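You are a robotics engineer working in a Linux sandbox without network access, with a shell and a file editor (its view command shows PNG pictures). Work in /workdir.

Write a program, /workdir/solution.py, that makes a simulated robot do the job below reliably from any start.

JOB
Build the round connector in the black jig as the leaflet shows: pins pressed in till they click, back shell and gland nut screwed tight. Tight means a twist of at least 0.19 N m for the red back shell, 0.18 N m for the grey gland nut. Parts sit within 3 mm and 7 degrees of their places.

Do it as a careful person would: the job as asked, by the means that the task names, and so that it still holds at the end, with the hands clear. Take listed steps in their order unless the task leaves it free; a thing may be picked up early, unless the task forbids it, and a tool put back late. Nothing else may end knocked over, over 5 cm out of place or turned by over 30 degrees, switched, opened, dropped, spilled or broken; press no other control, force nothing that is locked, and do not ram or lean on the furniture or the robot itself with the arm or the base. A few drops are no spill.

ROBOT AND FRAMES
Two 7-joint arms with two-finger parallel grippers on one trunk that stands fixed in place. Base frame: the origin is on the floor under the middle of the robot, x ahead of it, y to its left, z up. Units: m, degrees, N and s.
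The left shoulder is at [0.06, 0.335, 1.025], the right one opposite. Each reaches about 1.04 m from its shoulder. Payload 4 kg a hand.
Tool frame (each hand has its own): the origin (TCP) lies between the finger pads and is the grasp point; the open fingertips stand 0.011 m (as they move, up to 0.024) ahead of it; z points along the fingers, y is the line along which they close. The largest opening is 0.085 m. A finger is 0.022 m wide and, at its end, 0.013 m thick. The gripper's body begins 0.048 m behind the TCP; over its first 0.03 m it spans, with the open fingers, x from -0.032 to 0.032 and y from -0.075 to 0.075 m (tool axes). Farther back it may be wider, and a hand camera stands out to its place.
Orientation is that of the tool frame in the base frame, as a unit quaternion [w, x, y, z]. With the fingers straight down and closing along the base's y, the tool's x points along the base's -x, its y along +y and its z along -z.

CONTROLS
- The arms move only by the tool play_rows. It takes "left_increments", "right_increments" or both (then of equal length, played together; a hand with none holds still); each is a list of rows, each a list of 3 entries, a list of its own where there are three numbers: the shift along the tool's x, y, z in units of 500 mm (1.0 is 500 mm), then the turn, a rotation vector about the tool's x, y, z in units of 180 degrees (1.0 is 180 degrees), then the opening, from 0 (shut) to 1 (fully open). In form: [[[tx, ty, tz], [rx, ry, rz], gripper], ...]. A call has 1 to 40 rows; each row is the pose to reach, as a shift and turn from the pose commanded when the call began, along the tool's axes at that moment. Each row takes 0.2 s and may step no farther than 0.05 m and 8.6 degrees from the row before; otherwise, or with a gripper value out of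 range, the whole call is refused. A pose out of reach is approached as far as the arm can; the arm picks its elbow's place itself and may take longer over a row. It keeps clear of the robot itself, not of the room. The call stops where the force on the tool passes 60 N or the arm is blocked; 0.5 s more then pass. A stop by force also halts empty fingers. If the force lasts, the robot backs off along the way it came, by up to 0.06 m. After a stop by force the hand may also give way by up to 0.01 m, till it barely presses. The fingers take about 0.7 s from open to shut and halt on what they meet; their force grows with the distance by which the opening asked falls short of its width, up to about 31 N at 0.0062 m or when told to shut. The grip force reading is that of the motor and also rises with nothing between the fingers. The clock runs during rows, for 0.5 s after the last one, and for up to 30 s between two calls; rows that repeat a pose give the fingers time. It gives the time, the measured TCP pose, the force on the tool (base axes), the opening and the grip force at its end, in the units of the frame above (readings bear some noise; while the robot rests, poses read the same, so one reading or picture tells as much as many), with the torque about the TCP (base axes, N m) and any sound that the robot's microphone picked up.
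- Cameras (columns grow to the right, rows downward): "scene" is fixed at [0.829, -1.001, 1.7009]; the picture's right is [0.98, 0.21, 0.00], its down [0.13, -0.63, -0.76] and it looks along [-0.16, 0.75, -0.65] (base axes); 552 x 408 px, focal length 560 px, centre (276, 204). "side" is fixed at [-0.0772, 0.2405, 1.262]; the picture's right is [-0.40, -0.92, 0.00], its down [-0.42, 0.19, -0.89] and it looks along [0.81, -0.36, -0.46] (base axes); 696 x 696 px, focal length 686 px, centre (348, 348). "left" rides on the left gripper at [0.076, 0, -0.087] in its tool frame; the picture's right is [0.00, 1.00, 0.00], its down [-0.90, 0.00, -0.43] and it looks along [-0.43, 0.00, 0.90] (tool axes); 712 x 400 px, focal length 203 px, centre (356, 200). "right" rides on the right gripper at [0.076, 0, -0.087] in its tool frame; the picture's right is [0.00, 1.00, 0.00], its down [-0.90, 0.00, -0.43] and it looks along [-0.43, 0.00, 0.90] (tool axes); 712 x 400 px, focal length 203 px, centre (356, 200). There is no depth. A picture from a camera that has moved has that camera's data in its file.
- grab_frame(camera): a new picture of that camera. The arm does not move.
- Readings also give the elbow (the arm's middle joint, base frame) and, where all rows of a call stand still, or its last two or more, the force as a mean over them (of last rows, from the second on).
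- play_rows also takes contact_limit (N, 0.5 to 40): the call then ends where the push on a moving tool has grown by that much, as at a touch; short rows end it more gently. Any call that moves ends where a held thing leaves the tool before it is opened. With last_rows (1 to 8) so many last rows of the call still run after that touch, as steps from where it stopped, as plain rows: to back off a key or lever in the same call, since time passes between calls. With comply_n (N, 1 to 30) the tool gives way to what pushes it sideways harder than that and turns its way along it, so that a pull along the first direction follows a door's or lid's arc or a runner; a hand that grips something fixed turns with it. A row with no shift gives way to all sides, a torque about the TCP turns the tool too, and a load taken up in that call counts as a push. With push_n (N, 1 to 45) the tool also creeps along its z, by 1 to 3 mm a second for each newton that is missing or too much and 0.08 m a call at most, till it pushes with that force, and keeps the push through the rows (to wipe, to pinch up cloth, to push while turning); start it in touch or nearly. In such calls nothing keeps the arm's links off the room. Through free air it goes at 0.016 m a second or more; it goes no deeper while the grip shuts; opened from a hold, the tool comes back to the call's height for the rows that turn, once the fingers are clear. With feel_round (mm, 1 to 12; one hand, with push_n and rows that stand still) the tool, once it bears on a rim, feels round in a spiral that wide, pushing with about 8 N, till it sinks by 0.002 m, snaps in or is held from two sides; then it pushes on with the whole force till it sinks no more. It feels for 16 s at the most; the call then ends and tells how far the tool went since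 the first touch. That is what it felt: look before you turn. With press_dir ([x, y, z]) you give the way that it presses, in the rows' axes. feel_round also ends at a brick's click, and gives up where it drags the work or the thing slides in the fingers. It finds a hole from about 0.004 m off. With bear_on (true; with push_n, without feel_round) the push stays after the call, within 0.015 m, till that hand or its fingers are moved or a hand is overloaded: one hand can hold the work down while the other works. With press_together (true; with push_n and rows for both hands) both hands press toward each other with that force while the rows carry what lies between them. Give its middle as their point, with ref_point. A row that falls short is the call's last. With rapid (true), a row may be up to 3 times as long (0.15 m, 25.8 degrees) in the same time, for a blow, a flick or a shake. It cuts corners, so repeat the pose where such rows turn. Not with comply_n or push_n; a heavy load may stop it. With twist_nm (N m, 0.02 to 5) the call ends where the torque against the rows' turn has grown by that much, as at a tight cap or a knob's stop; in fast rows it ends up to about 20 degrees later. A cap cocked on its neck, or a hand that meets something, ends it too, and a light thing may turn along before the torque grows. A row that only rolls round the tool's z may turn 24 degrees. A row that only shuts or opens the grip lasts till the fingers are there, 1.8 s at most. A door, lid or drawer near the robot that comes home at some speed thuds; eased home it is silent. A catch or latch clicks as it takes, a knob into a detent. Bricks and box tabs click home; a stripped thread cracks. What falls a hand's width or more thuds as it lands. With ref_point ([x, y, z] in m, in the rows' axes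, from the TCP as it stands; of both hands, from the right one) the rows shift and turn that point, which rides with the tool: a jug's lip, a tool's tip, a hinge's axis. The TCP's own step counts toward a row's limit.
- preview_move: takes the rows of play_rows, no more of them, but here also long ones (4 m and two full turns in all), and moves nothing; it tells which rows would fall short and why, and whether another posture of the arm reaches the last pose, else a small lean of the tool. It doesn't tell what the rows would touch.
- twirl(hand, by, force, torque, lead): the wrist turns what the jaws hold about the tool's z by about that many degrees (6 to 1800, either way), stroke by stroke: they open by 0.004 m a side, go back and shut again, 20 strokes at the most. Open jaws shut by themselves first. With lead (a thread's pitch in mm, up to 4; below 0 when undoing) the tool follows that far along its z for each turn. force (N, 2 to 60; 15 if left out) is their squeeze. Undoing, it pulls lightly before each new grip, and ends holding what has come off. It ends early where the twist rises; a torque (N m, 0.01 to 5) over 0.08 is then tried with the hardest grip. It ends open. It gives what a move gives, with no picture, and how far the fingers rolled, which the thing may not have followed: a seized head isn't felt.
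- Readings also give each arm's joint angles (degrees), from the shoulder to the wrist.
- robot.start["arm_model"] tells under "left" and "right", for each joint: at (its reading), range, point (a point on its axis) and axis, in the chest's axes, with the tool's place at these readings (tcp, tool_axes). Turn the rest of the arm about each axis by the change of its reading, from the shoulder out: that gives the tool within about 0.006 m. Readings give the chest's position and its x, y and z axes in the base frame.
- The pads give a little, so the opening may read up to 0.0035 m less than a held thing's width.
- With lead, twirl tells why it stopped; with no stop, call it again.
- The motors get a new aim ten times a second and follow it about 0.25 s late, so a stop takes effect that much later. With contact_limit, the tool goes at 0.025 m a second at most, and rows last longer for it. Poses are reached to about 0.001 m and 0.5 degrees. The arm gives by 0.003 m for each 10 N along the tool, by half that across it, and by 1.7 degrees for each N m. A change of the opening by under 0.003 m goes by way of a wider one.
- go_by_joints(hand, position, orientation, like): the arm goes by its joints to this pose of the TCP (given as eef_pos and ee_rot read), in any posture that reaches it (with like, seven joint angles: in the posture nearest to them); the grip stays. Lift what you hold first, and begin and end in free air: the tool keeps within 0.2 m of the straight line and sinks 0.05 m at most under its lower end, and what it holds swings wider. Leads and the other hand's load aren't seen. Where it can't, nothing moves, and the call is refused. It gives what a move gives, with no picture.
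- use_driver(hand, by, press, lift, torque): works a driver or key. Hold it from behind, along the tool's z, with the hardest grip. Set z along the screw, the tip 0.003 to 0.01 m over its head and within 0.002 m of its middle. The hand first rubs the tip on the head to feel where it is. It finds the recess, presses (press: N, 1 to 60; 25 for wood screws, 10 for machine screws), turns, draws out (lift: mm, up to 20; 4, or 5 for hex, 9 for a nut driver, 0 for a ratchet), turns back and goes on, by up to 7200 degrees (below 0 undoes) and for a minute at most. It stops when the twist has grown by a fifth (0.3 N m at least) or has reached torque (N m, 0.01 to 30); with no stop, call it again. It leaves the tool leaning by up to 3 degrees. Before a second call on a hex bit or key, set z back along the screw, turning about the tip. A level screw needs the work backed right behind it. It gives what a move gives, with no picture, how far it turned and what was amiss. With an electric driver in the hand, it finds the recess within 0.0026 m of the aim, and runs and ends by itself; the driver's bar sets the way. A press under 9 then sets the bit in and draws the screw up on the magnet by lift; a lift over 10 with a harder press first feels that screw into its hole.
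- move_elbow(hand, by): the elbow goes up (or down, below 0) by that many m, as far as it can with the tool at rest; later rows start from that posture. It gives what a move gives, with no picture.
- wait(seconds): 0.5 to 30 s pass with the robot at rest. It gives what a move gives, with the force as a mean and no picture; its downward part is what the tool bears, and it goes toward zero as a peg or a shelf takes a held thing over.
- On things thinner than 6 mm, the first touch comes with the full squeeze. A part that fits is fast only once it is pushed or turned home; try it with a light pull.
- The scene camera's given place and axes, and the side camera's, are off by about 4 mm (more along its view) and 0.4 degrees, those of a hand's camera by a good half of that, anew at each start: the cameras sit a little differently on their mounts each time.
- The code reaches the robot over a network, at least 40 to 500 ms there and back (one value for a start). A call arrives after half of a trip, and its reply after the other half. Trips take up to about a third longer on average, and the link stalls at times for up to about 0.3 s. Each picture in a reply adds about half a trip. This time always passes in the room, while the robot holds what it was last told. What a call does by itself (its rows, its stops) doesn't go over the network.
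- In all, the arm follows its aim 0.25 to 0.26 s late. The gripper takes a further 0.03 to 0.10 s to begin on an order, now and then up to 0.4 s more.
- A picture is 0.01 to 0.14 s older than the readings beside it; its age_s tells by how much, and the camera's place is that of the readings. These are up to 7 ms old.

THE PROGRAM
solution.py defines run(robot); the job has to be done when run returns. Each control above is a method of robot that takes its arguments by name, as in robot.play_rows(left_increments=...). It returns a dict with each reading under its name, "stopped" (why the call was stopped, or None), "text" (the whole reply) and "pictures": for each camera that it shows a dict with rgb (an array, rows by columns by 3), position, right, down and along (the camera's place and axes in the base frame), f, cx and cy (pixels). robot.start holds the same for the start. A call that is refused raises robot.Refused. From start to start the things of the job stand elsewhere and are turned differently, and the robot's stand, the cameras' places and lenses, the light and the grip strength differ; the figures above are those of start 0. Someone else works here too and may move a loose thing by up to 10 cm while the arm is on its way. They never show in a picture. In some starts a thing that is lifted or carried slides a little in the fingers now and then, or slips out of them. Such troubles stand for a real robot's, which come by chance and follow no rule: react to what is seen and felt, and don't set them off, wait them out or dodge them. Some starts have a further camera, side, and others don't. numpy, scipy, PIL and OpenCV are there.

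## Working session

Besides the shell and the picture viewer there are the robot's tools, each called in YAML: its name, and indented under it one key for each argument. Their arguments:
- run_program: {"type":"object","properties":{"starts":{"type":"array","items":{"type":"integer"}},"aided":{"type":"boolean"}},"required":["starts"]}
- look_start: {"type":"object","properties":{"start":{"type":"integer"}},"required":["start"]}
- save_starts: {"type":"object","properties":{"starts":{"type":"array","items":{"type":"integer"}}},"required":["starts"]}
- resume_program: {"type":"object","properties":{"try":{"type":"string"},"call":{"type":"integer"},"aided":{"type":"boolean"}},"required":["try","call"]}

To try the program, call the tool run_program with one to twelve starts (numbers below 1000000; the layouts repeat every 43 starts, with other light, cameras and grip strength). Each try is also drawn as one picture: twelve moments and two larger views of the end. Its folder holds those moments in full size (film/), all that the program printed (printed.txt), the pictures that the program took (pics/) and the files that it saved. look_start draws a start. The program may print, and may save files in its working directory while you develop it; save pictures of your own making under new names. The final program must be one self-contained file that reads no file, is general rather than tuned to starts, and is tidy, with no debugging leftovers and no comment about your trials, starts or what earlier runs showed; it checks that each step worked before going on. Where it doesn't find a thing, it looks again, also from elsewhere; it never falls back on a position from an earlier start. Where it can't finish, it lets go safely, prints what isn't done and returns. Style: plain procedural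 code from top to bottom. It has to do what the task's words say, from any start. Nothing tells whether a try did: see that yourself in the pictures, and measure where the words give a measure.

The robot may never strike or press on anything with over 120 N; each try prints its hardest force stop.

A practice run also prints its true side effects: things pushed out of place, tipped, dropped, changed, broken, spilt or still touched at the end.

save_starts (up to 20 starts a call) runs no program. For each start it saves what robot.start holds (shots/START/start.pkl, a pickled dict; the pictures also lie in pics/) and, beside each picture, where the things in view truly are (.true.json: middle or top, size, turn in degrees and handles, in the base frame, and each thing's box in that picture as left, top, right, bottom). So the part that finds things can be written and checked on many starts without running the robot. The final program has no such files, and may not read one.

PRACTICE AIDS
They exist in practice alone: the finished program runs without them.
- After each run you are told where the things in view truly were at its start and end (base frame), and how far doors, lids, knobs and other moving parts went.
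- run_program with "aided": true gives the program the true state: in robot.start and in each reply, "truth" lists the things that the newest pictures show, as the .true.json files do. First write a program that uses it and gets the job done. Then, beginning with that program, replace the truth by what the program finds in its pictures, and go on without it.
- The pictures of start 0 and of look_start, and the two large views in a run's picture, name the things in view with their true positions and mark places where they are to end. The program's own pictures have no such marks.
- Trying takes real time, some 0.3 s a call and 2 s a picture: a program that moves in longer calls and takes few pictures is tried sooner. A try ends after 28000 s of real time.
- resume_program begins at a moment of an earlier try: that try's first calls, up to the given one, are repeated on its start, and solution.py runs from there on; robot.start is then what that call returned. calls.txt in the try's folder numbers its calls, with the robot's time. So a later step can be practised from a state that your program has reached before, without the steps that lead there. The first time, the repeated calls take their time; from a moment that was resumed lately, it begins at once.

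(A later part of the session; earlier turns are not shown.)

View /workdir/tmp/ends_044.png

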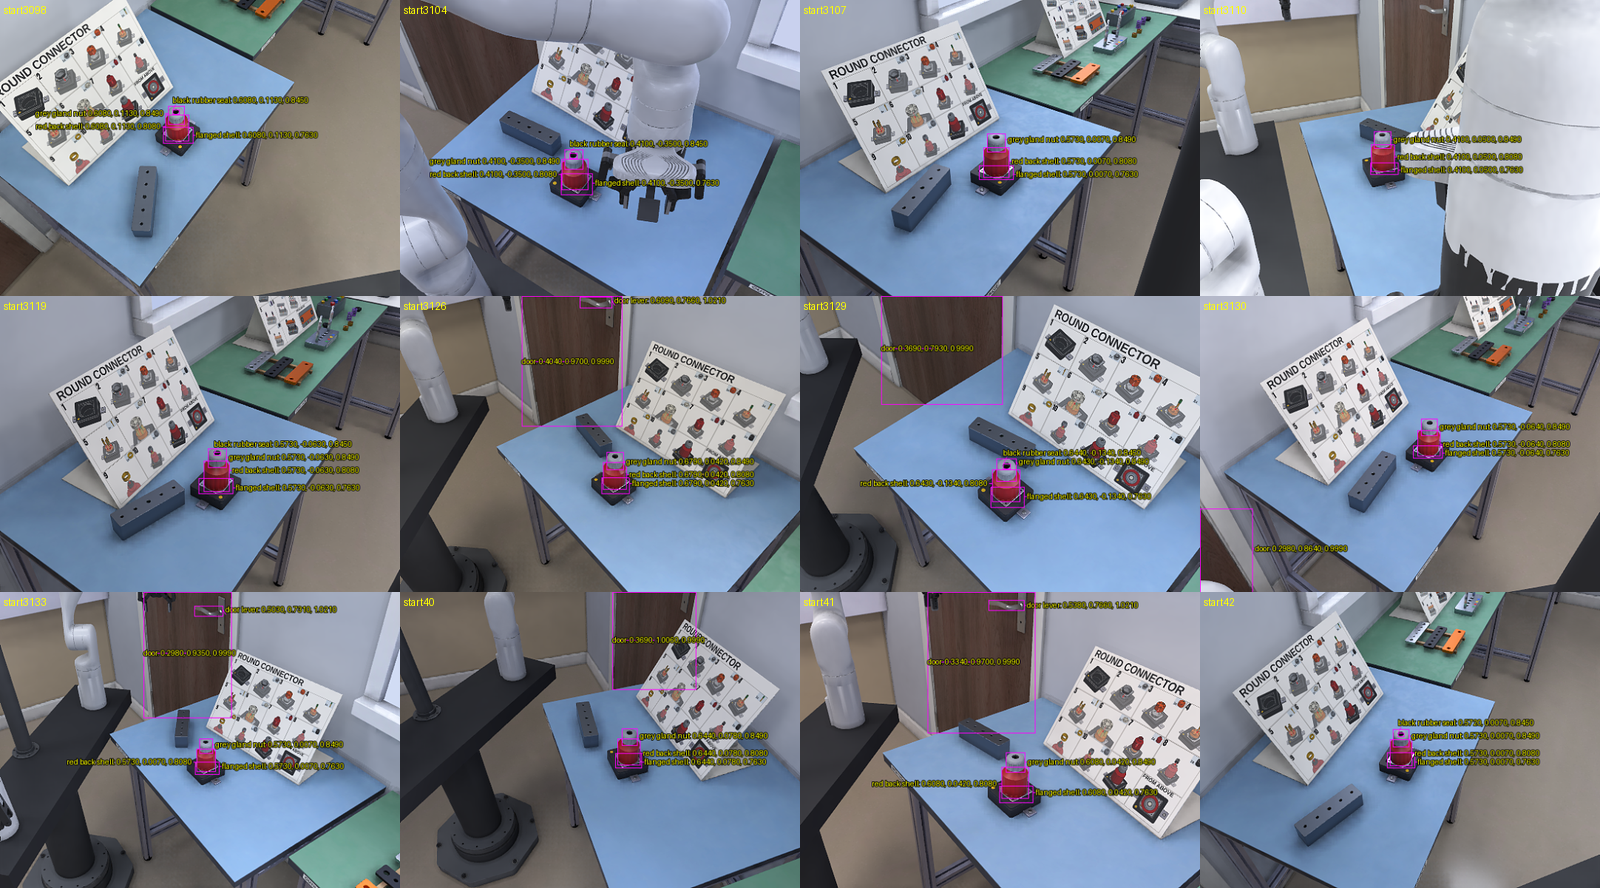

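run_program:
  starts: [3440,3441,3443,3444,3445,3446,3447,3449,3450,3452,3453,3455]
  aided: false

```text
start 3440: the program ran to its end; ended at 924 s after 354 calls; force stops 0; side effects: none; picture: runs/045_start3440/film.png
truly, at the start (base frame, m): flanged shell middle [0.592, 0.006, 0.759], turned -118.0 degrees; orange insert middle [0.717, -0.161, 0.753], turned -133.0 degrees; white pin spacer middle [0.716, 0.086, 0.746], turned -105.0 degrees; black rubber seal middle [0.602, -0.126, 0.751], turned -102.0 degrees; yellow clamp ring middle [0.865, -0.263, 0.746], turned -90.0 degrees; green earth pin middle [0.485, 0.104, 0.777], turned -16.0 degrees; brass pin middle [0.419, 0.122, 0.778], turned -16.0 degrees; brass pin middle [0.452, 0.113, 0.778], turned -16.0 degrees; brass pin middle [0.518, 0.095, 0.778], turned -16.0 degrees; brass pin middle [0.55, 0.085, 0.778], turned -16.0 degrees; red back shell middle [0.947, -0.182, 0.778], turned -82.0 degrees; grey gland nut middle [0.775, -0.077, 0.753], turned -3.0 degrees; pin rack middle [0.485, 0.104, 0.765], turned -16.0 degrees; leaflet middle [0.816, 0.225, 0.873], turned -40.0 degrees
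truly, at the end (base frame, m): flanged shell middle [0.679, -0.028, 0.763], turned -44.0 degrees; orange insert middle [0.68, -0.027, 0.783], turned -44.0 degrees; white pin spacer middle [0.679, -0.028, 0.802], turned -44.0 degrees; black rubber seal middle [0.679, -0.028, 0.845], turned -107.0 degrees; yellow clamp ring middle [0.679, -0.028, 0.852], turned -81.0 degrees; green earth pin middle [0.689, -0.018, 0.783], turned -88.0 degrees; brass pin middle [0.692, -0.035, 0.785], turned -35.0 degrees; brass pin middle [0.677, -0.043, 0.785], turned 29.0 degrees; brass pin middle [0.665, -0.031, 0.785], turned -67.0 degrees; brass pin middle [0.673, -0.015, 0.785], turned -31.0 degrees; red back shell middle [0.679, -0.028, 0.808], turned -16.0 degrees; grey gland nut middle [0.679, -0.028, 0.849], turned -8.0 degrees; door middle [0.404, 0.899, 0.999], turned to 0.0 degrees (shut 0.0, open 100.0); door lever middle [0.609, 0.695, 1.021], turned to -0.0 degrees (shut 0.0, open 40.0)
truly, parts that move: door turns from 0 (shut) to 100 (open) degrees: 0 at the start, 0 to 0 on the way, 0 at the end; door lever turns from 0 (shut) to 40 (open) degrees: -0 at the start, -0 to -0 on the way, -0 at the end
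The connector is built.

start 3441: the program ran to its end; ended at 855 s after 331 calls; force stops 0; side effects: none; picture: runs/045_start3441/film.png
truly, at the start (base frame, m): flanged shell middle [0.464, 0.068, 0.759], turned -1.0 degrees; orange insert middle [0.397, 0.149, 0.753], turned 161.0 degrees; white pin spacer middle [0.787, -0.242, 0.746], turned -32.0 degrees; black rubber seal middle [0.658, 0.052, 0.751], turned -175.0 degrees; yellow clamp ring middle [0.432, -0.023, 0.746], turned 88.0 degrees; green earth pin middle [0.558, 0.154, 0.777], turned -43.0 degrees; brass pin middle [0.509, 0.2, 0.778], turned -43.0 degrees; brass pin middle [0.534, 0.177, 0.778], turned -43.0 degrees; brass pin middle [0.583, 0.131, 0.778], turned -43.0 degrees; brass pin middle [0.608, 0.108, 0.778], turned -43.0 degrees; red back shell middle [0.895, -0.147, 0.778], turned 23.0 degrees; grey gland nut middle [0.703, 0.005, 0.753], turned -44.0 degrees; pin rack middle [0.558, 0.154, 0.765], turned -43.0 degrees; door lever middle [0.538, 0.695, 1.021], turned to -0.0 degrees (shut 0.0, open 40.0); leaflet middle [0.816, 0.157, 0.873], turned -48.0 degrees
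truly, at the end (base frame, m): flanged shell middle [0.608, -0.028, 0.763], turned -44.0 degrees; orange insert middle [0.609, -0.027, 0.783], turned -44.0 degrees; white pin spacer middle [0.608, -0.028, 0.802], turned 28.0 degrees; black rubber seal middle [0.609, -0.028, 0.845], turned 175.0 degrees; yellow clamp ring middle [0.608, -0.028, 0.852], turned 90.0 degrees; green earth pin middle [0.618, -0.017, 0.783], turned -78.0 degrees; brass pin middle [0.621, -0.034, 0.785], turned -42.0 degrees; brass pin middle [0.606, -0.042, 0.785], turned -58.0 degrees; brass pin middle [0.594, -0.03, 0.785], turned -37.0 degrees; brass pin middle [0.601, -0.015, 0.785], turned -54.0 degrees; red back shell middle [0.608, -0.028, 0.808], turned 85.0 degrees; grey gland nut middle [0.608, -0.028, 0.849], turned -159.0 degrees; door lever middle [0.538, 0.695, 1.021], turned to -0.0 degrees (shut 0.0, open 40.0); door middle [0.334, 0.899, 0.999], turned to 0.0 degrees (shut 0.0, open 100.0)
truly, parts that move: door lever turns from 0 (shut) to 40 (open) degrees: -0 at the start, -0 to -0 on the way, -0 at the end; door turns from 0 (shut) to 100 (open) degrees: 0 at the start, 0 to 0 on the way, 0 at the end
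The connector is built.

start 3443: the program ran to its end; ended at 842 s after 299 calls; force stops 0; side effects: none; picture: runs/045_start3443/film.png
truly, at the start (base frame, m): flanged shell middle [0.585, -0.111, 0.759], turned 79.0 degrees; orange insert middle [0.33, -0.104, 0.753], turned -5.0 degrees; white pin spacer middle [0.453, -0.569, 0.746], turned -102.0 degrees; black rubber seal middle [0.298, -0.247, 0.751], turned -137.0 degrees; yellow clamp ring middle [0.511, -0.309, 0.746], turned -30.0 degrees; green earth pin middle [0.441, -0.156, 0.777], turned -86.0 degrees; brass pin middle [0.436, -0.089, 0.778], turned -86.0 degrees; brass pin middle [0.439, -0.122, 0.778], turned -86.0 degrees; brass pin middle [0.444, -0.19, 0.778], turned -86.0 degrees; brass pin middle [0.447, -0.224, 0.778], turned -86.0 degrees; red back shell middle [0.496, -0.465, 0.778], turned -74.0 degrees; grey gland nut middle [0.364, -0.48, 0.753], turned -137.0 degrees; pin rack middle [0.441, -0.156, 0.765], turned -86.0 degrees; leaflet middle [0.689, -0.418, 0.873], turned -93.0 degrees
truly, at the end (base frame, m): flanged shell middle [0.41, -0.35, 0.763], turned -90.0 degrees; orange insert middle [0.412, -0.35, 0.783], turned -90.0 degrees; white pin spacer middle [0.41, -0.35, 0.802], turned -90.0 degrees; black rubber seal middle [0.41, -0.349, 0.845], turned -170.0 degrees; yellow clamp ring middle [0.41, -0.349, 0.852], turned -30.0 degrees; green earth pin middle [0.425, -0.35, 0.783], turned -117.0 degrees; brass pin middle [0.415, -0.364, 0.785], turned -91.0 degrees; brass pin middle [0.398, -0.358, 0.785], turned -150.0 degrees; brass pin middle [0.398, -0.341, 0.785], turned -77.0 degrees; brass pin middle [0.414, -0.336, 0.785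], turned -98.0 degrees; red back shell middle [0.41, -0.35, 0.808], turned -60.0 degrees; grey gland nut middle [0.41, -0.35, 0.849], turned -124.0 degrees
The connector is built.

start 3444: the program ran to its end; ended at 948 s after 335 calls; force stops 0; side effects: none; picture: runs/045_start3444/film.png
truly, at the start (base frame, m): flanged shell middle [0.7, -0.061, 0.759], turned 9.0 degrees; orange insert middle [0.459, -0.075, 0.753], turned 151.0 degrees; white pin spacer middle [0.517, -0.167, 0.746], turned 125.0 degrees; black rubber seal middle [0.695, -0.208, 0.751], turned -112.0 degrees; yellow clamp ring middle [0.612, -0.212, 0.746], turned 95.0 degrees; green earth pin middle [0.5, 0.056, 0.777], turned -15.0 degrees; brass pin middle [0.434, 0.073, 0.778], turned -15.0 degrees; brass pin middle [0.467, 0.064, 0.778], turned -15.0 degrees; brass pin middle [0.533, 0.047, 0.778], turned -15.0 degrees; brass pin middle [0.566, 0.038, 0.778], turned -15.0 degrees; red back shell middle [0.774, -0.322, 0.778], turned 61.0 degrees; grey gland nut middle [0.786, -0.143, 0.753], turned -115.0 degrees; pin rack middle [0.5, 0.056, 0.765], turned -15.0 degrees; leaflet middle [0.797, 0.065, 0.873], turned -45.0 degrees
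truly, at the end (base frame, m): flanged shell middle [0.608, -0.099, 0.763], turned -44.0 degrees; orange insert middle [0.61, -0.098, 0.783], turned -44.0 degrees; white pin spacer middle [0.609, -0.099, 0.802], turned 100.0 degrees; black rubber seal middle [0.608, -0.099, 0.845], turned -99.0 degrees; yellow clamp ring middle [0.609, -0.098, 0.852], turned 107.0 degrees; green earth pin middle [0.619, -0.088, 0.783], turned 1.0 degrees; brass pin middle [0.622, -0.105, 0.785], turned -53.0 degrees; brass pin middle [0.607, -0.113, 0.785], turned 31.0 degrees; brass pin middle [0.594, -0.101, 0.785], turned -29.0 degrees; brass pin middle [0.602, -0.086, 0.785], turned -12.0 degrees; red back shell middle [0.608, -0.099, 0.808], turned 76.0 degrees; grey gland nut middle [0.608, -0.099, 0.849], turned -127.0 degrees; door middle [0.334, 0.829, 0.999], turned to 0.0 degrees (shut 0.0, open 100.0); door lever middle [0.538, 0.625, 1.021], turned to -0.0 degrees (shut 0.0, open 40.0)
truly, parts that move: door turns from 0 (shut) to 100 (open) degrees: 0 at the start, 0 to 0 on the way, 0 at the end; door lever turns from 0 (shut) to 40 (open) degrees: -0 at the start, -0 to -0 on the way, -0 at the end
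The connector is built.

start 3445: the program ran to its end; ended at 890 s after 338 calls; force stops 0; side effects: none; picture: runs/045_start3445/film.png
truly, at the start (base frame, m): flanged shell middle [0.486, -0.113, 0.759], turned -128.0 degrees; orange insert middle [0.573, 0.123, 0.753], turned -131.0 degrees; white pin spacer middle [0.894, -0.143, 0.746], turned 96.0 degrees; black rubber seal middle [0.614, -0.25, 0.751], turned 161.0 degrees; yellow clamp ring middle [0.789, -0.137, 0.746], turned 175.0 degrees; green earth pin middle [0.419, 0.08, 0.777], turned -50.0 degrees; brass pin middle [0.375, 0.132, 0.778], turned -50.0 degrees; brass pin middle [0.397, 0.106, 0.778], turned -50.0 degrees; brass pin middle [0.441, 0.055, 0.778], turned -50.0 degrees; brass pin middle [0.463, 0.029, 0.778], turned -50.0 degrees; red back shell middle [0.702, -0.27, 0.778], turned -97.0 degrees; grey gland nut middle [0.705, -0.11, 0.753], turned -157.0 degrees; pin rack middle [0.419, 0.08, 0.765], turned -50.0 degrees; leaflet middle [0.763, 0.14, 0.873], turned -46.0 degrees
truly, at the end (base frame, m): flanged shell middle [0.573, -0.064, 0.763], turned -44.0 degrees; orange insert middle [0.574, -0.062, 0.783], turned -43.0 degrees; white pin spacer middle [0.573, -0.064, 0.802], turned 103.0 degrees; black rubber seal middle [0.573, -0.063, 0.845], turned 180.0 degrees; yellow clamp ring middle [0.573, -0.063, 0.852], turned -169.0 degrees; green earth pin middle [0.583, -0.053, 0.783], turned -94.0 degrees; brass pin middle [0.586, -0.069, 0.785], turned -28.0 degrees; brass pin middle [0.571, -0.078, 0.785], turned -66.0 degrees; brass pin middle [0.559, -0.066, 0.785], turned -84.0 degrees; brass pin middle [0.566, -0.051, 0.785], turned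 -57.0 degrees; red back shell middle [0.573, -0.064, 0.808], turned -80.0 degrees; grey gland nut middle [0.573, -0.064, 0.849], turned -165.0 degrees; door lever middle [0.502, 0.66, 1.021], turned to -0.0 degrees (shut 0.0, open 40.0); door middle [0.298, 0.864, 0.999], turned to 0.0 degrees (shut 0.0, open 100.0)
truly, parts that move: door lever turns from 0 (shut) to 40 (open) degrees: -0 at the start, -0 to -0 on the way, -0 at the end; door turns from 0 (shut) to 100 (open) degrees: 0 at the start, 0 to 0 on the way, 0 at the end
The connector is built.

start 3446: the program ran to its end; ended at 897 s after 354 calls; force stops 0; side effects: none; picture: runs/045_start3446/film.png
truly, at the start (base frame, m): flanged shell middle [0.459, 0.006, 0.759], turned 139.0 degrees; orange insert middle [0.571, -0.097, 0.753], turned -55.0 degrees; white pin spacer middle [0.63, 0.004, 0.746], turned -151.0 degrees; black rubber seal middle [0.792, -0.012, 0.751], turned 135.0 degrees; yellow clamp ring middle [0.669, 0.164, 0.746], turned -94.0 degrees; green earth pin middle [0.362, 0.192, 0.777], turned -42.0 degrees; brass pin middle [0.312, 0.237, 0.778], turned -42.0 degrees; brass pin middle [0.337, 0.214, 0.778], turned -42.0 degrees; brass pin middle [0.387, 0.169, 0.778], turned -42.0 degrees; brass pin middle [0.413, 0.146, 0.778], turned -42.0 degrees; red back shell middle [0.785, -0.12, 0.778], turned 100.0 degrees; grey gland nut middle [0.653, -0.142, 0.753], turned -85.0 degrees; pin rack middle [0.362, 0.192, 0.765], turned -42.0 degrees; leaflet middle [0.802, 0.256, 0.873], turned -42.0 degrees; door lever middle [0.503, 0.801, 1.021], turned to -0.0 degrees (shut 0.0, open 40.0)
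truly, at the end (base frame, m): flanged shell middle [0.573, 0.078, 0.763], turned -44.0 degrees; orange insert middle [0.574, 0.079, 0.783], turned -42.0 degrees; white pin spacer middle [0.573, 0.078, 0.802], turned -114.0 degrees; black rubber seal middle [0.573, 0.078, 0.845], turned 148.0 degrees; yellow clamp ring middle [0.573, 0.078, 0.852], turned -90.0 degrees; green earth pin middle [0.583, 0.089, 0.783], turned -107.0 degrees; brass pin middle [0.586, 0.072, 0.785], turned -23.0 degrees; brass pin middle [0.572, 0.064, 0.785], turned -56.0 degrees; brass pin middle [0.559, 0.075, 0.785], turned -73.0 degrees; brass pin middle [0.566, 0.091, 0.785], turned -54.0 degrees; red back shell middle [0.573, 0.078, 0.808], turned 118.0 degrees; grey gland nut middle [0.573, 0.078, 0.849], turned -92.0 degrees; door lever middle [0.503, 0.801, 1.021], turned to -0.0 degrees (shut 0.0, open 40.0); door middle [0.298, 1.006, 0.999], turned to 0.0 degrees (shut 0.0, open 100.0)
truly, parts that move: door lever turns from 0 (shut) to 40 (open) degrees: -0 at the start, -0 to -0 on the way, -0 at the end; door turns from 0 (shut) to 100 (open) degrees: 0 at the start, 0 to 0 on the way, 0 at the end
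Trying again: the earth slipped out of the fingers
The connector is built.

start 3447: the program ran to its end; ended at 957 s after 341 calls; force stops 0; side effects: none; picture: runs/045_start3447/film.png
truly, at the start (base frame, m): flanged shell middle [0.469, 0.123, 0.759], turned -118.0 degrees; orange insert middle [0.563, -0.087, 0.753], turned -46.0 degrees; white pin spacer middle [0.521, -0.033, 0.746], turned 123.0 degrees; black rubber seal middle [0.6, 0.203, 0.751], turned 109.0 degrees; yellow clamp ring middle [0.67, 0.1, 0.746], turned 89.0 degrees; green earth pin middle [0.554, 0.168, 0.777], turned -47.0 degrees; brass pin middle [0.507, 0.217, 0.778], turned -47.0 degrees; brass pin middle [0.53, 0.192, 0.778], turned -47.0 degrees; brass pin middle [0.577, 0.143, 0.778], turned -47.0 degrees; brass pin middle [0.6, 0.118, 0.778], turned -47.0 degrees; red back shell middle [0.739, -0.197, 0.778], turned -41.0 degrees; grey gland nut middle [0.681, -0.095, 0.753], turned -60.0 degrees; door lever middle [0.573, 0.731, 1.021], turned to -0.0 degrees (shut 0.0, open 40.0); pin rack middle [0.554, 0.168, 0.765], turned -47.0 degrees; leaflet middle [0.785, 0.229, 0.873], turned -44.0 degrees
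truly, at the end (base frame, m): flanged shell middle [0.643, 0.007, 0.763], turned -44.0 degrees; orange insert middle [0.645, 0.008, 0.783], turned -45.0 degrees; white pin spacer middle [0.644, 0.007, 0.802], turned 99.0 degrees; black rubber seal middle [0.644, 0.007, 0.845], turned 92.0 degrees; yellow clamp ring middle [0.644, 0.007, 0.852], turned 73.0 degrees; green earth pin middle [0.654, 0.017, 0.783], turned -94.0 degrees; brass pin middle [0.657, 0.0, 0.785], turned -62.0 degrees; brass pin middle [0.642, -0.007, 0.785], turned -50.0 degrees; brass pin middle [0.63, 0.005, 0.785], turned -49.0 degrees; brass pin middle [0.637, 0.02, 0.785], turned -34.0 degrees; red back shell middle [0.643, 0.007, 0.808], turned 5.0 degrees; grey gland nut middle [0.643, 0.007, 0.849], turned -67.0 degrees; door lever middle [0.573, 0.731, 1.021], turned to -0.0 degrees (shut 0.0, open 40.0); door middle [0.369, 0.935, 0.999], turned to 0.0 degrees (shut 0.0, open 100.0)
truly, parts that move: door lever turns from 0 (shut) to 40 (open) degrees: -0 at the start, -0 to -0 on the way, -0 at the end; door turns from 0 (shut) to 100 (open) degrees: 0 at the start, 0 to 0 on the way, 0 at the end
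The connector is built.

start 3449: the program ran to its end; ended at 1013 s after 365 calls; force stops 0; side effects: none; picture: runs/045_start3449/film.png
truly, at the start (base frame, m): flanged shell middle [0.377, 0.146, 0.759], turned 152.0 degrees; orange insert middle [0.469, 0.059, 0.753], turned -161.0 degrees; white pin spacer middle [0.69, 0.125, 0.746], turned 32.0 degrees; black rubber seal middle [0.804, 0.01, 0.751], turned 125.0 degrees; yellow clamp ring middle [0.828, -0.096, 0.746], turned -130.0 degrees; green earth pin middle [0.559, 0.228, 0.777], turned -34.0 degrees; brass pin middle [0.503, 0.267, 0.778], turned -34.0 degrees; brass pin middle [0.531, 0.247, 0.778], turned -34.0 degrees; brass pin middle [0.587, 0.209, 0.778], turned -34.0 degrees; brass pin middle [0.616, 0.19, 0.778], turned -34.0 degrees; red back shell middle [0.54, -0.04, 0.778], turned 103.0 degrees; grey gland nut middle [0.683, -0.125, 0.753], turned 161.0 degrees; pin rack middle [0.559, 0.228, 0.765], turned -34.0 degrees; door lever middle [0.573, 0.731, 1.021], turned to -0.0 degrees (shut 0.0, open 40.0); leaflet middle [0.88, 0.159, 0.873], turned -40.0 degrees
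truly, at the end (base frame, m): flanged shell middle [0.643, 0.007, 0.763], turned -44.0 degrees; orange insert middle [0.645, 0.008, 0.783], turned -43.0 degrees; white pin spacer middle [0.644, 0.007, 0.802], turned 29.0 degrees; black rubber seal middle [0.643, 0.007, 0.845], turned 83.0 degrees; yellow clamp ring middle [0.643, 0.007, 0.852], turned -174.0 degrees; green earth pin middle [0.654, 0.018, 0.783], turned 4.0 degrees; brass pin middle [0.657, 0.001, 0.785], turned -44.0 degrees; brass pin middle [0.642, -0.008, 0.785], turned -72.0 degrees; brass pin middle [0.63, 0.004, 0.785], turned -59.0 degrees; brass pin middle [0.637, 0.02, 0.785], turned -72.0 degrees; red back shell middle [0.643, 0.007, 0.808], turned 119.0 degrees; grey gland nut middle [0.643, 0.007, 0.849], turned 118.0 degrees; door lever middle [0.573, 0.731, 1.021], turned to -0.0 degrees (shut 0.0, open 40.0); door middle [0.369, 0.935, 0.999], turned to 0.0 degrees (shut 0.0, open 100.0)
truly, parts that move: door lever turns from 0 (shut) to 40 (open) degrees: -0 at the start, -0 to -0 on the way, -0 at the end; door turns from 0 (shut) to 100 (open) degrees: 0 at the start, 0 to 0 on the way, 0 at the end
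The connector is built.

start 3450: the program ran to its end; ended at 834 s after 340 calls; force stops 0; side effects: none; picture: runs/045_start3450/film.png
truly, at the start (base frame, m): flanged shell middle [0.393, -0.013, 0.759], turned 140.0 degrees; orange insert middle [0.337, 0.035, 0.753], turned -54.0 degrees; white pin spacer middle [0.598, -0.182, 0.746], turned 30.0 degrees; black rubber seal middle [0.478, -0.063, 0.751], turned 156.0 degrees; yellow clamp ring middle [0.615, -0.28, 0.746], turned 53.0 degrees; green earth pin middle [0.537, 0.082, 0.777], turned -34.0 degrees; brass pin middle [0.48, 0.12, 0.778], turned -34.0 degrees; brass pin middle [0.508, 0.101, 0.778], turned -34.0 degrees; brass pin middle [0.565, 0.063, 0.778], turned -34.0 degrees; brass pin middle [0.593, 0.044, 0.778], turned -34.0 degrees; red back shell middle [0.766, -0.262, 0.778], turned 179.0 degrees; grey gland nut middle [0.665, -0.153, 0.753], turned 37.0 degrees; pin rack middle [0.537, 0.082, 0.765], turned -34.0 degrees; leaflet middle [0.7, 0.138, 0.873], turned -44.0 degrees; door lever middle [0.503, 0.66, 1.021], turned to -0.0 degrees (shut 0.0, open 40.0)
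truly, at the end (base frame, m): flanged shell middle [0.573, -0.064, 0.763], turned -44.0 degrees; orange insert middle [0.574, -0.062, 0.783], turned -42.0 degrees; white pin spacer middle [0.573, -0.064, 0.802], turned 30.0 degrees; black rubber seal middle [0.573, -0.064, 0.845], turned 159.0 degrees; yellow clamp ring middle [0.574, -0.064, 0.852], turned 69.0 degrees; green earth pin middle [0.583, -0.053, 0.783], turned -95.0 degrees; brass pin middle [0.586, -0.069, 0.785], turned -58.0 degrees; brass pin middle [0.571, -0.078, 0.785], turned -71.0 degrees; brass pin middle [0.559, -0.067, 0.785], turned -25.0 degrees; brass pin middle [0.566, -0.051, 0.785], turned -36.0 degrees; red back shell middle [0.573, -0.064, 0.808], turned -165.0 degrees; grey gland nut middle [0.573, -0.064, 0.849], turned 24.0 degrees; door lever middle [0.503, 0.66, 1.021], turned to -0.0 degrees (shut 0.0, open 40.0); door middle [0.298, 0.864, 0.999], turned to 0.0 degrees (shut 0.0, open 100.0)
truly, parts that move: door lever turns from 0 (shut) to 40 (open) degrees: -0 at the start, -0 to -0 on the way, -0 at the end; door turns from 0 (shut) to 100 (open) degrees: 0 at the start, 0 to 0 on the way, 0 at the end
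The connector is built.

start 3452: the program ran to its end; ended at 1037 s after 361 calls; force stops 0; side effects: none; picture: runs/045_start3452/film.png
truly, at the start (base frame, m): flanged shell middle [0.618, 0.287, 0.759], turned 106.0 degrees; orange insert middle [0.532, 0.02, 0.753], turned -15.0 degrees; white pin spacer middle [0.766, -0.103, 0.746], turned -16.0 degrees; black rubber seal middle [0.752, -0.262, 0.751], turned 141.0 degrees; yellow clamp ring middle [0.824, -0.181, 0.746], turned -71.0 degrees; green earth pin middle [0.617, 0.155, 0.777], turned -36.0 degrees; brass pin middle [0.562, 0.195, 0.778], turned -36.0 degrees; brass pin middle [0.59, 0.175, 0.778], turned -36.0 degrees; brass pin middle [0.645, 0.135, 0.778], turned -36.0 degrees; brass pin middle [0.672, 0.115, 0.778], turned -36.0 degrees; red back shell middle [0.886, -0.139, 0.778], turned -141.0 degrees; grey gland nut middle [0.619, -0.115, 0.753], turned -32.0 degrees; pin rack middle [0.617, 0.155, 0.765], turned -36.0 degrees; door lever middle [0.573, 0.731, 1.021], turned to -0.0 degrees (shut 0.0, open 40.0)
truly, at the end (base frame, m): flanged shell middle [0.644, 0.007, 0.763], turned -44.0 degrees; orange insert middle [0.645, 0.008, 0.783], turned -42.0 degrees; white pin spacer middle [0.644, 0.007, 0.802], turned -42.0 degrees; black rubber seal middle [0.644, 0.007, 0.845], turned -175.0 degrees; yellow clamp ring middle [0.644, 0.006, 0.852], turned -115.0 degrees; green earth pin middle [0.654, 0.018, 0.783], turned -97.0 degrees; brass pin middle [0.657, 0.001, 0.785], turned -39.0 degrees; brass pin middle [0.642, -0.008, 0.785], turned -69.0 degrees; brass pin middle [0.63, 0.004, 0.785], turned -54.0 degrees; brass pin middle [0.637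, 0.019, 0.785], turned -38.0 degrees; red back shell middle [0.644, 0.007, 0.808], turned 175.0 degrees; grey gland nut middle [0.644, 0.007, 0.849], turned -39.0 degrees; door lever middle [0.573, 0.731, 1.021], turned to -0.0 degrees (shut 0.0, open 40.0); door middle [0.369, 0.935, 0.999], turned to 0.0 degrees (shut 0.0, open 100.0)
truly, parts that move: door lever turns from 0 (shut) to 40 (open) degrees: -0 at the start, -0 to -0 on the way, -0 at the end; door turns from 0 (shut) to 100 (open) degrees: 0 at the start, 0 to 0 on the way, 0 at the end
The connector is built.

start 3453: the program ran to its end; ended at 953 s after 386 calls; force stops 0; side effects: none; picture: runs/045_start3453/film.png
truly, at the start (base frame, m): flanged shell middle [0.48, -0.013, 0.759], turned -36.0 degrees; orange insert middle [0.354, 0.088, 0.753], turned 160.0 degrees; white pin spacer middle [0.607, 0.01, 0.746], turned 114.0 degrees; black rubber seal middle [0.832, -0.178, 0.751], turned 47.0 degrees; yellow clamp ring middle [0.581, -0.263, 0.746], turned 108.0 degrees; green earth pin middle [0.523, 0.11, 0.777], turned -42.0 degrees; brass pin middle [0.473, 0.156, 0.778], turned -42.0 degrees; brass pin middle [0.498, 0.133, 0.778], turned -42.0 degrees; brass pin middle [0.548, 0.087, 0.778], turned -42.0 degrees; brass pin middle [0.574, 0.064, 0.778], turned -42.0 degrees; red back shell middle [0.774, -0.406, 0.778], turned 91.0 degrees; grey gland nut middle [0.676, -0.223, 0.753], turned 112.0 degrees; pin rack middle [0.523, 0.11, 0.765], turned -42.0 degrees; leaflet middle [0.739, 0.13, 0.873], turned -51.0 degrees; door lever middle [0.538, 0.625, 1.021], turned to -0.0 degrees (shut 0.0, open 40.0)
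truly, at the end (base frame, m): flanged shell middle [0.608, -0.099, 0.763], turned -44.0 degrees; orange insert middle [0.609, -0.098, 0.783], turned -44.0 degrees; white pin spacer middle [0.608, -0.099, 0.802], turned 100.0 degrees; black rubber seal middle [0.608, -0.099, 0.845], turned 50.0 degrees; yellow clamp ring middle [0.608, -0.099, 0.852], turned 120.0 degrees; green earth pin middle [0.618, -0.089, 0.783], turned 6.0 degrees; brass pin middle [0.621, -0.105, 0.785], turned -53.0 degrees; brass pin middle [0.606, -0.114, 0.785], turned -55.0 degrees; brass pin middle [0.594, -0.102, 0.785], turned -74.0 degrees; brass pin middle [0.601, -0.086, 0.785], turned -57.0 degrees; red back shell middle [0.608, -0.099, 0.808], turned 123.0 degrees; grey gland nut middle [0.608, -0.099, 0.849], turned 99.0 degrees; door middle [0.334, 0.829, 0.999], turned to 0.0 degrees (shut 0.0, open 100.0); door lever middle [0.538, 0.625, 1.021], turned to -0.0 degrees (shut 0.0, open 40.0)
truly, parts that move: door lever turns from 0 (shut) to 40 (open) degrees: -0 at the start, -0 to -0 on the way, -0 at the end; door turns from 0 (shut) to 100 (open) degrees: 0 at the start, 0 to 0 on the way, 0 at the end
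The connector is built.

start 3455: the program ran to its end; ended at 884 s after 356 calls; force stops 0; side effects: none; picture: runs/045_start3455/film.png
truly, at the start (base frame, m): flanged shell middle [0.417, 0.009, 0.759], turned -143.0 degrees; orange insert middle [0.508, -0.158, 0.753], turned 157.0 degrees; white pin spacer middle [0.598, -0.213, 0.746], turned -24.0 degrees; black rubber seal middle [0.523, -0.026, 0.751], turned 110.0 degrees; yellow clamp ring middle [0.701, -0.175, 0.746], turned 57.0 degrees; green earth pin middle [0.484, 0.092, 0.777], turned -46.0 degrees; brass pin middle [0.437, 0.141, 0.778], turned -46.0 degrees; brass pin middle [0.46, 0.116, 0.778], turned -46.0 degrees; brass pin middle [0.508, 0.067, 0.778], turned -46.0 degrees; brass pin middle [0.531, 0.043, 0.778], turned -46.0 degrees; red back shell middle [0.941, -0.158, 0.778], turned 159.0 degrees; grey gland nut middle [0.669, -0.29, 0.753], turned -164.0 degrees; pin rack middle [0.484, 0.092, 0.765], turned -46.0 degrees; leaflet middle [0.755, 0.041, 0.873], turned -43.0 degrees; door lever middle [0.538, 0.625, 1.021], turned to -0.0 degrees (shut 0.0, open 40.0)
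truly, at the end (base frame, m): flanged shell middle [0.608, -0.099, 0.763], turned -44.0 degrees; orange insert middle [0.609, -0.098, 0.783], turned -42.0 degrees; white pin spacer middle [0.608, -0.099, 0.802], turned -42.0 degrees; black rubber seal middle [0.608, -0.099, 0.845], turned 97.0 degrees; yellow clamp ring middle [0.608, -0.1, 0.852], turned 73.0 degrees; green earth pin middle [0.618, -0.088, 0.783], turned 0.0 degrees; brass pin middle [0.621, -0.105, 0.785], turned -30.0 degrees; brass pin middle [0.606, -0.113, 0.785], turned -63.0 degrees; brass pin middle [0.594, -0.102, 0.785], turned -78.0 degrees; brass pin middle [0.601, -0.086, 0.785], turned -47.0 degrees; red back shell middle [0.608, -0.099, 0.808], turned -169.0 degrees; grey gland nut middle [0.608, -0.099, 0.849], turned -175.0 degrees; door middle [0.334, 0.829, 0.999], turned to 0.0 degrees (shut 0.0, open 100.0); door lever middle [0.538, 0.625, 1.021], turned to -0.0 degrees (shut 0.0, open 40.0)
truly, parts that move: door lever turns from 0 (shut) to 40 (open) degrees: -0 at the start, -0 to -0 on the way, -0 at the end; door turns from 0 (shut) to 100 (open) degrees: 0 at the start, 0 to 0 on the way, 0 at the end
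The connector is built.
```

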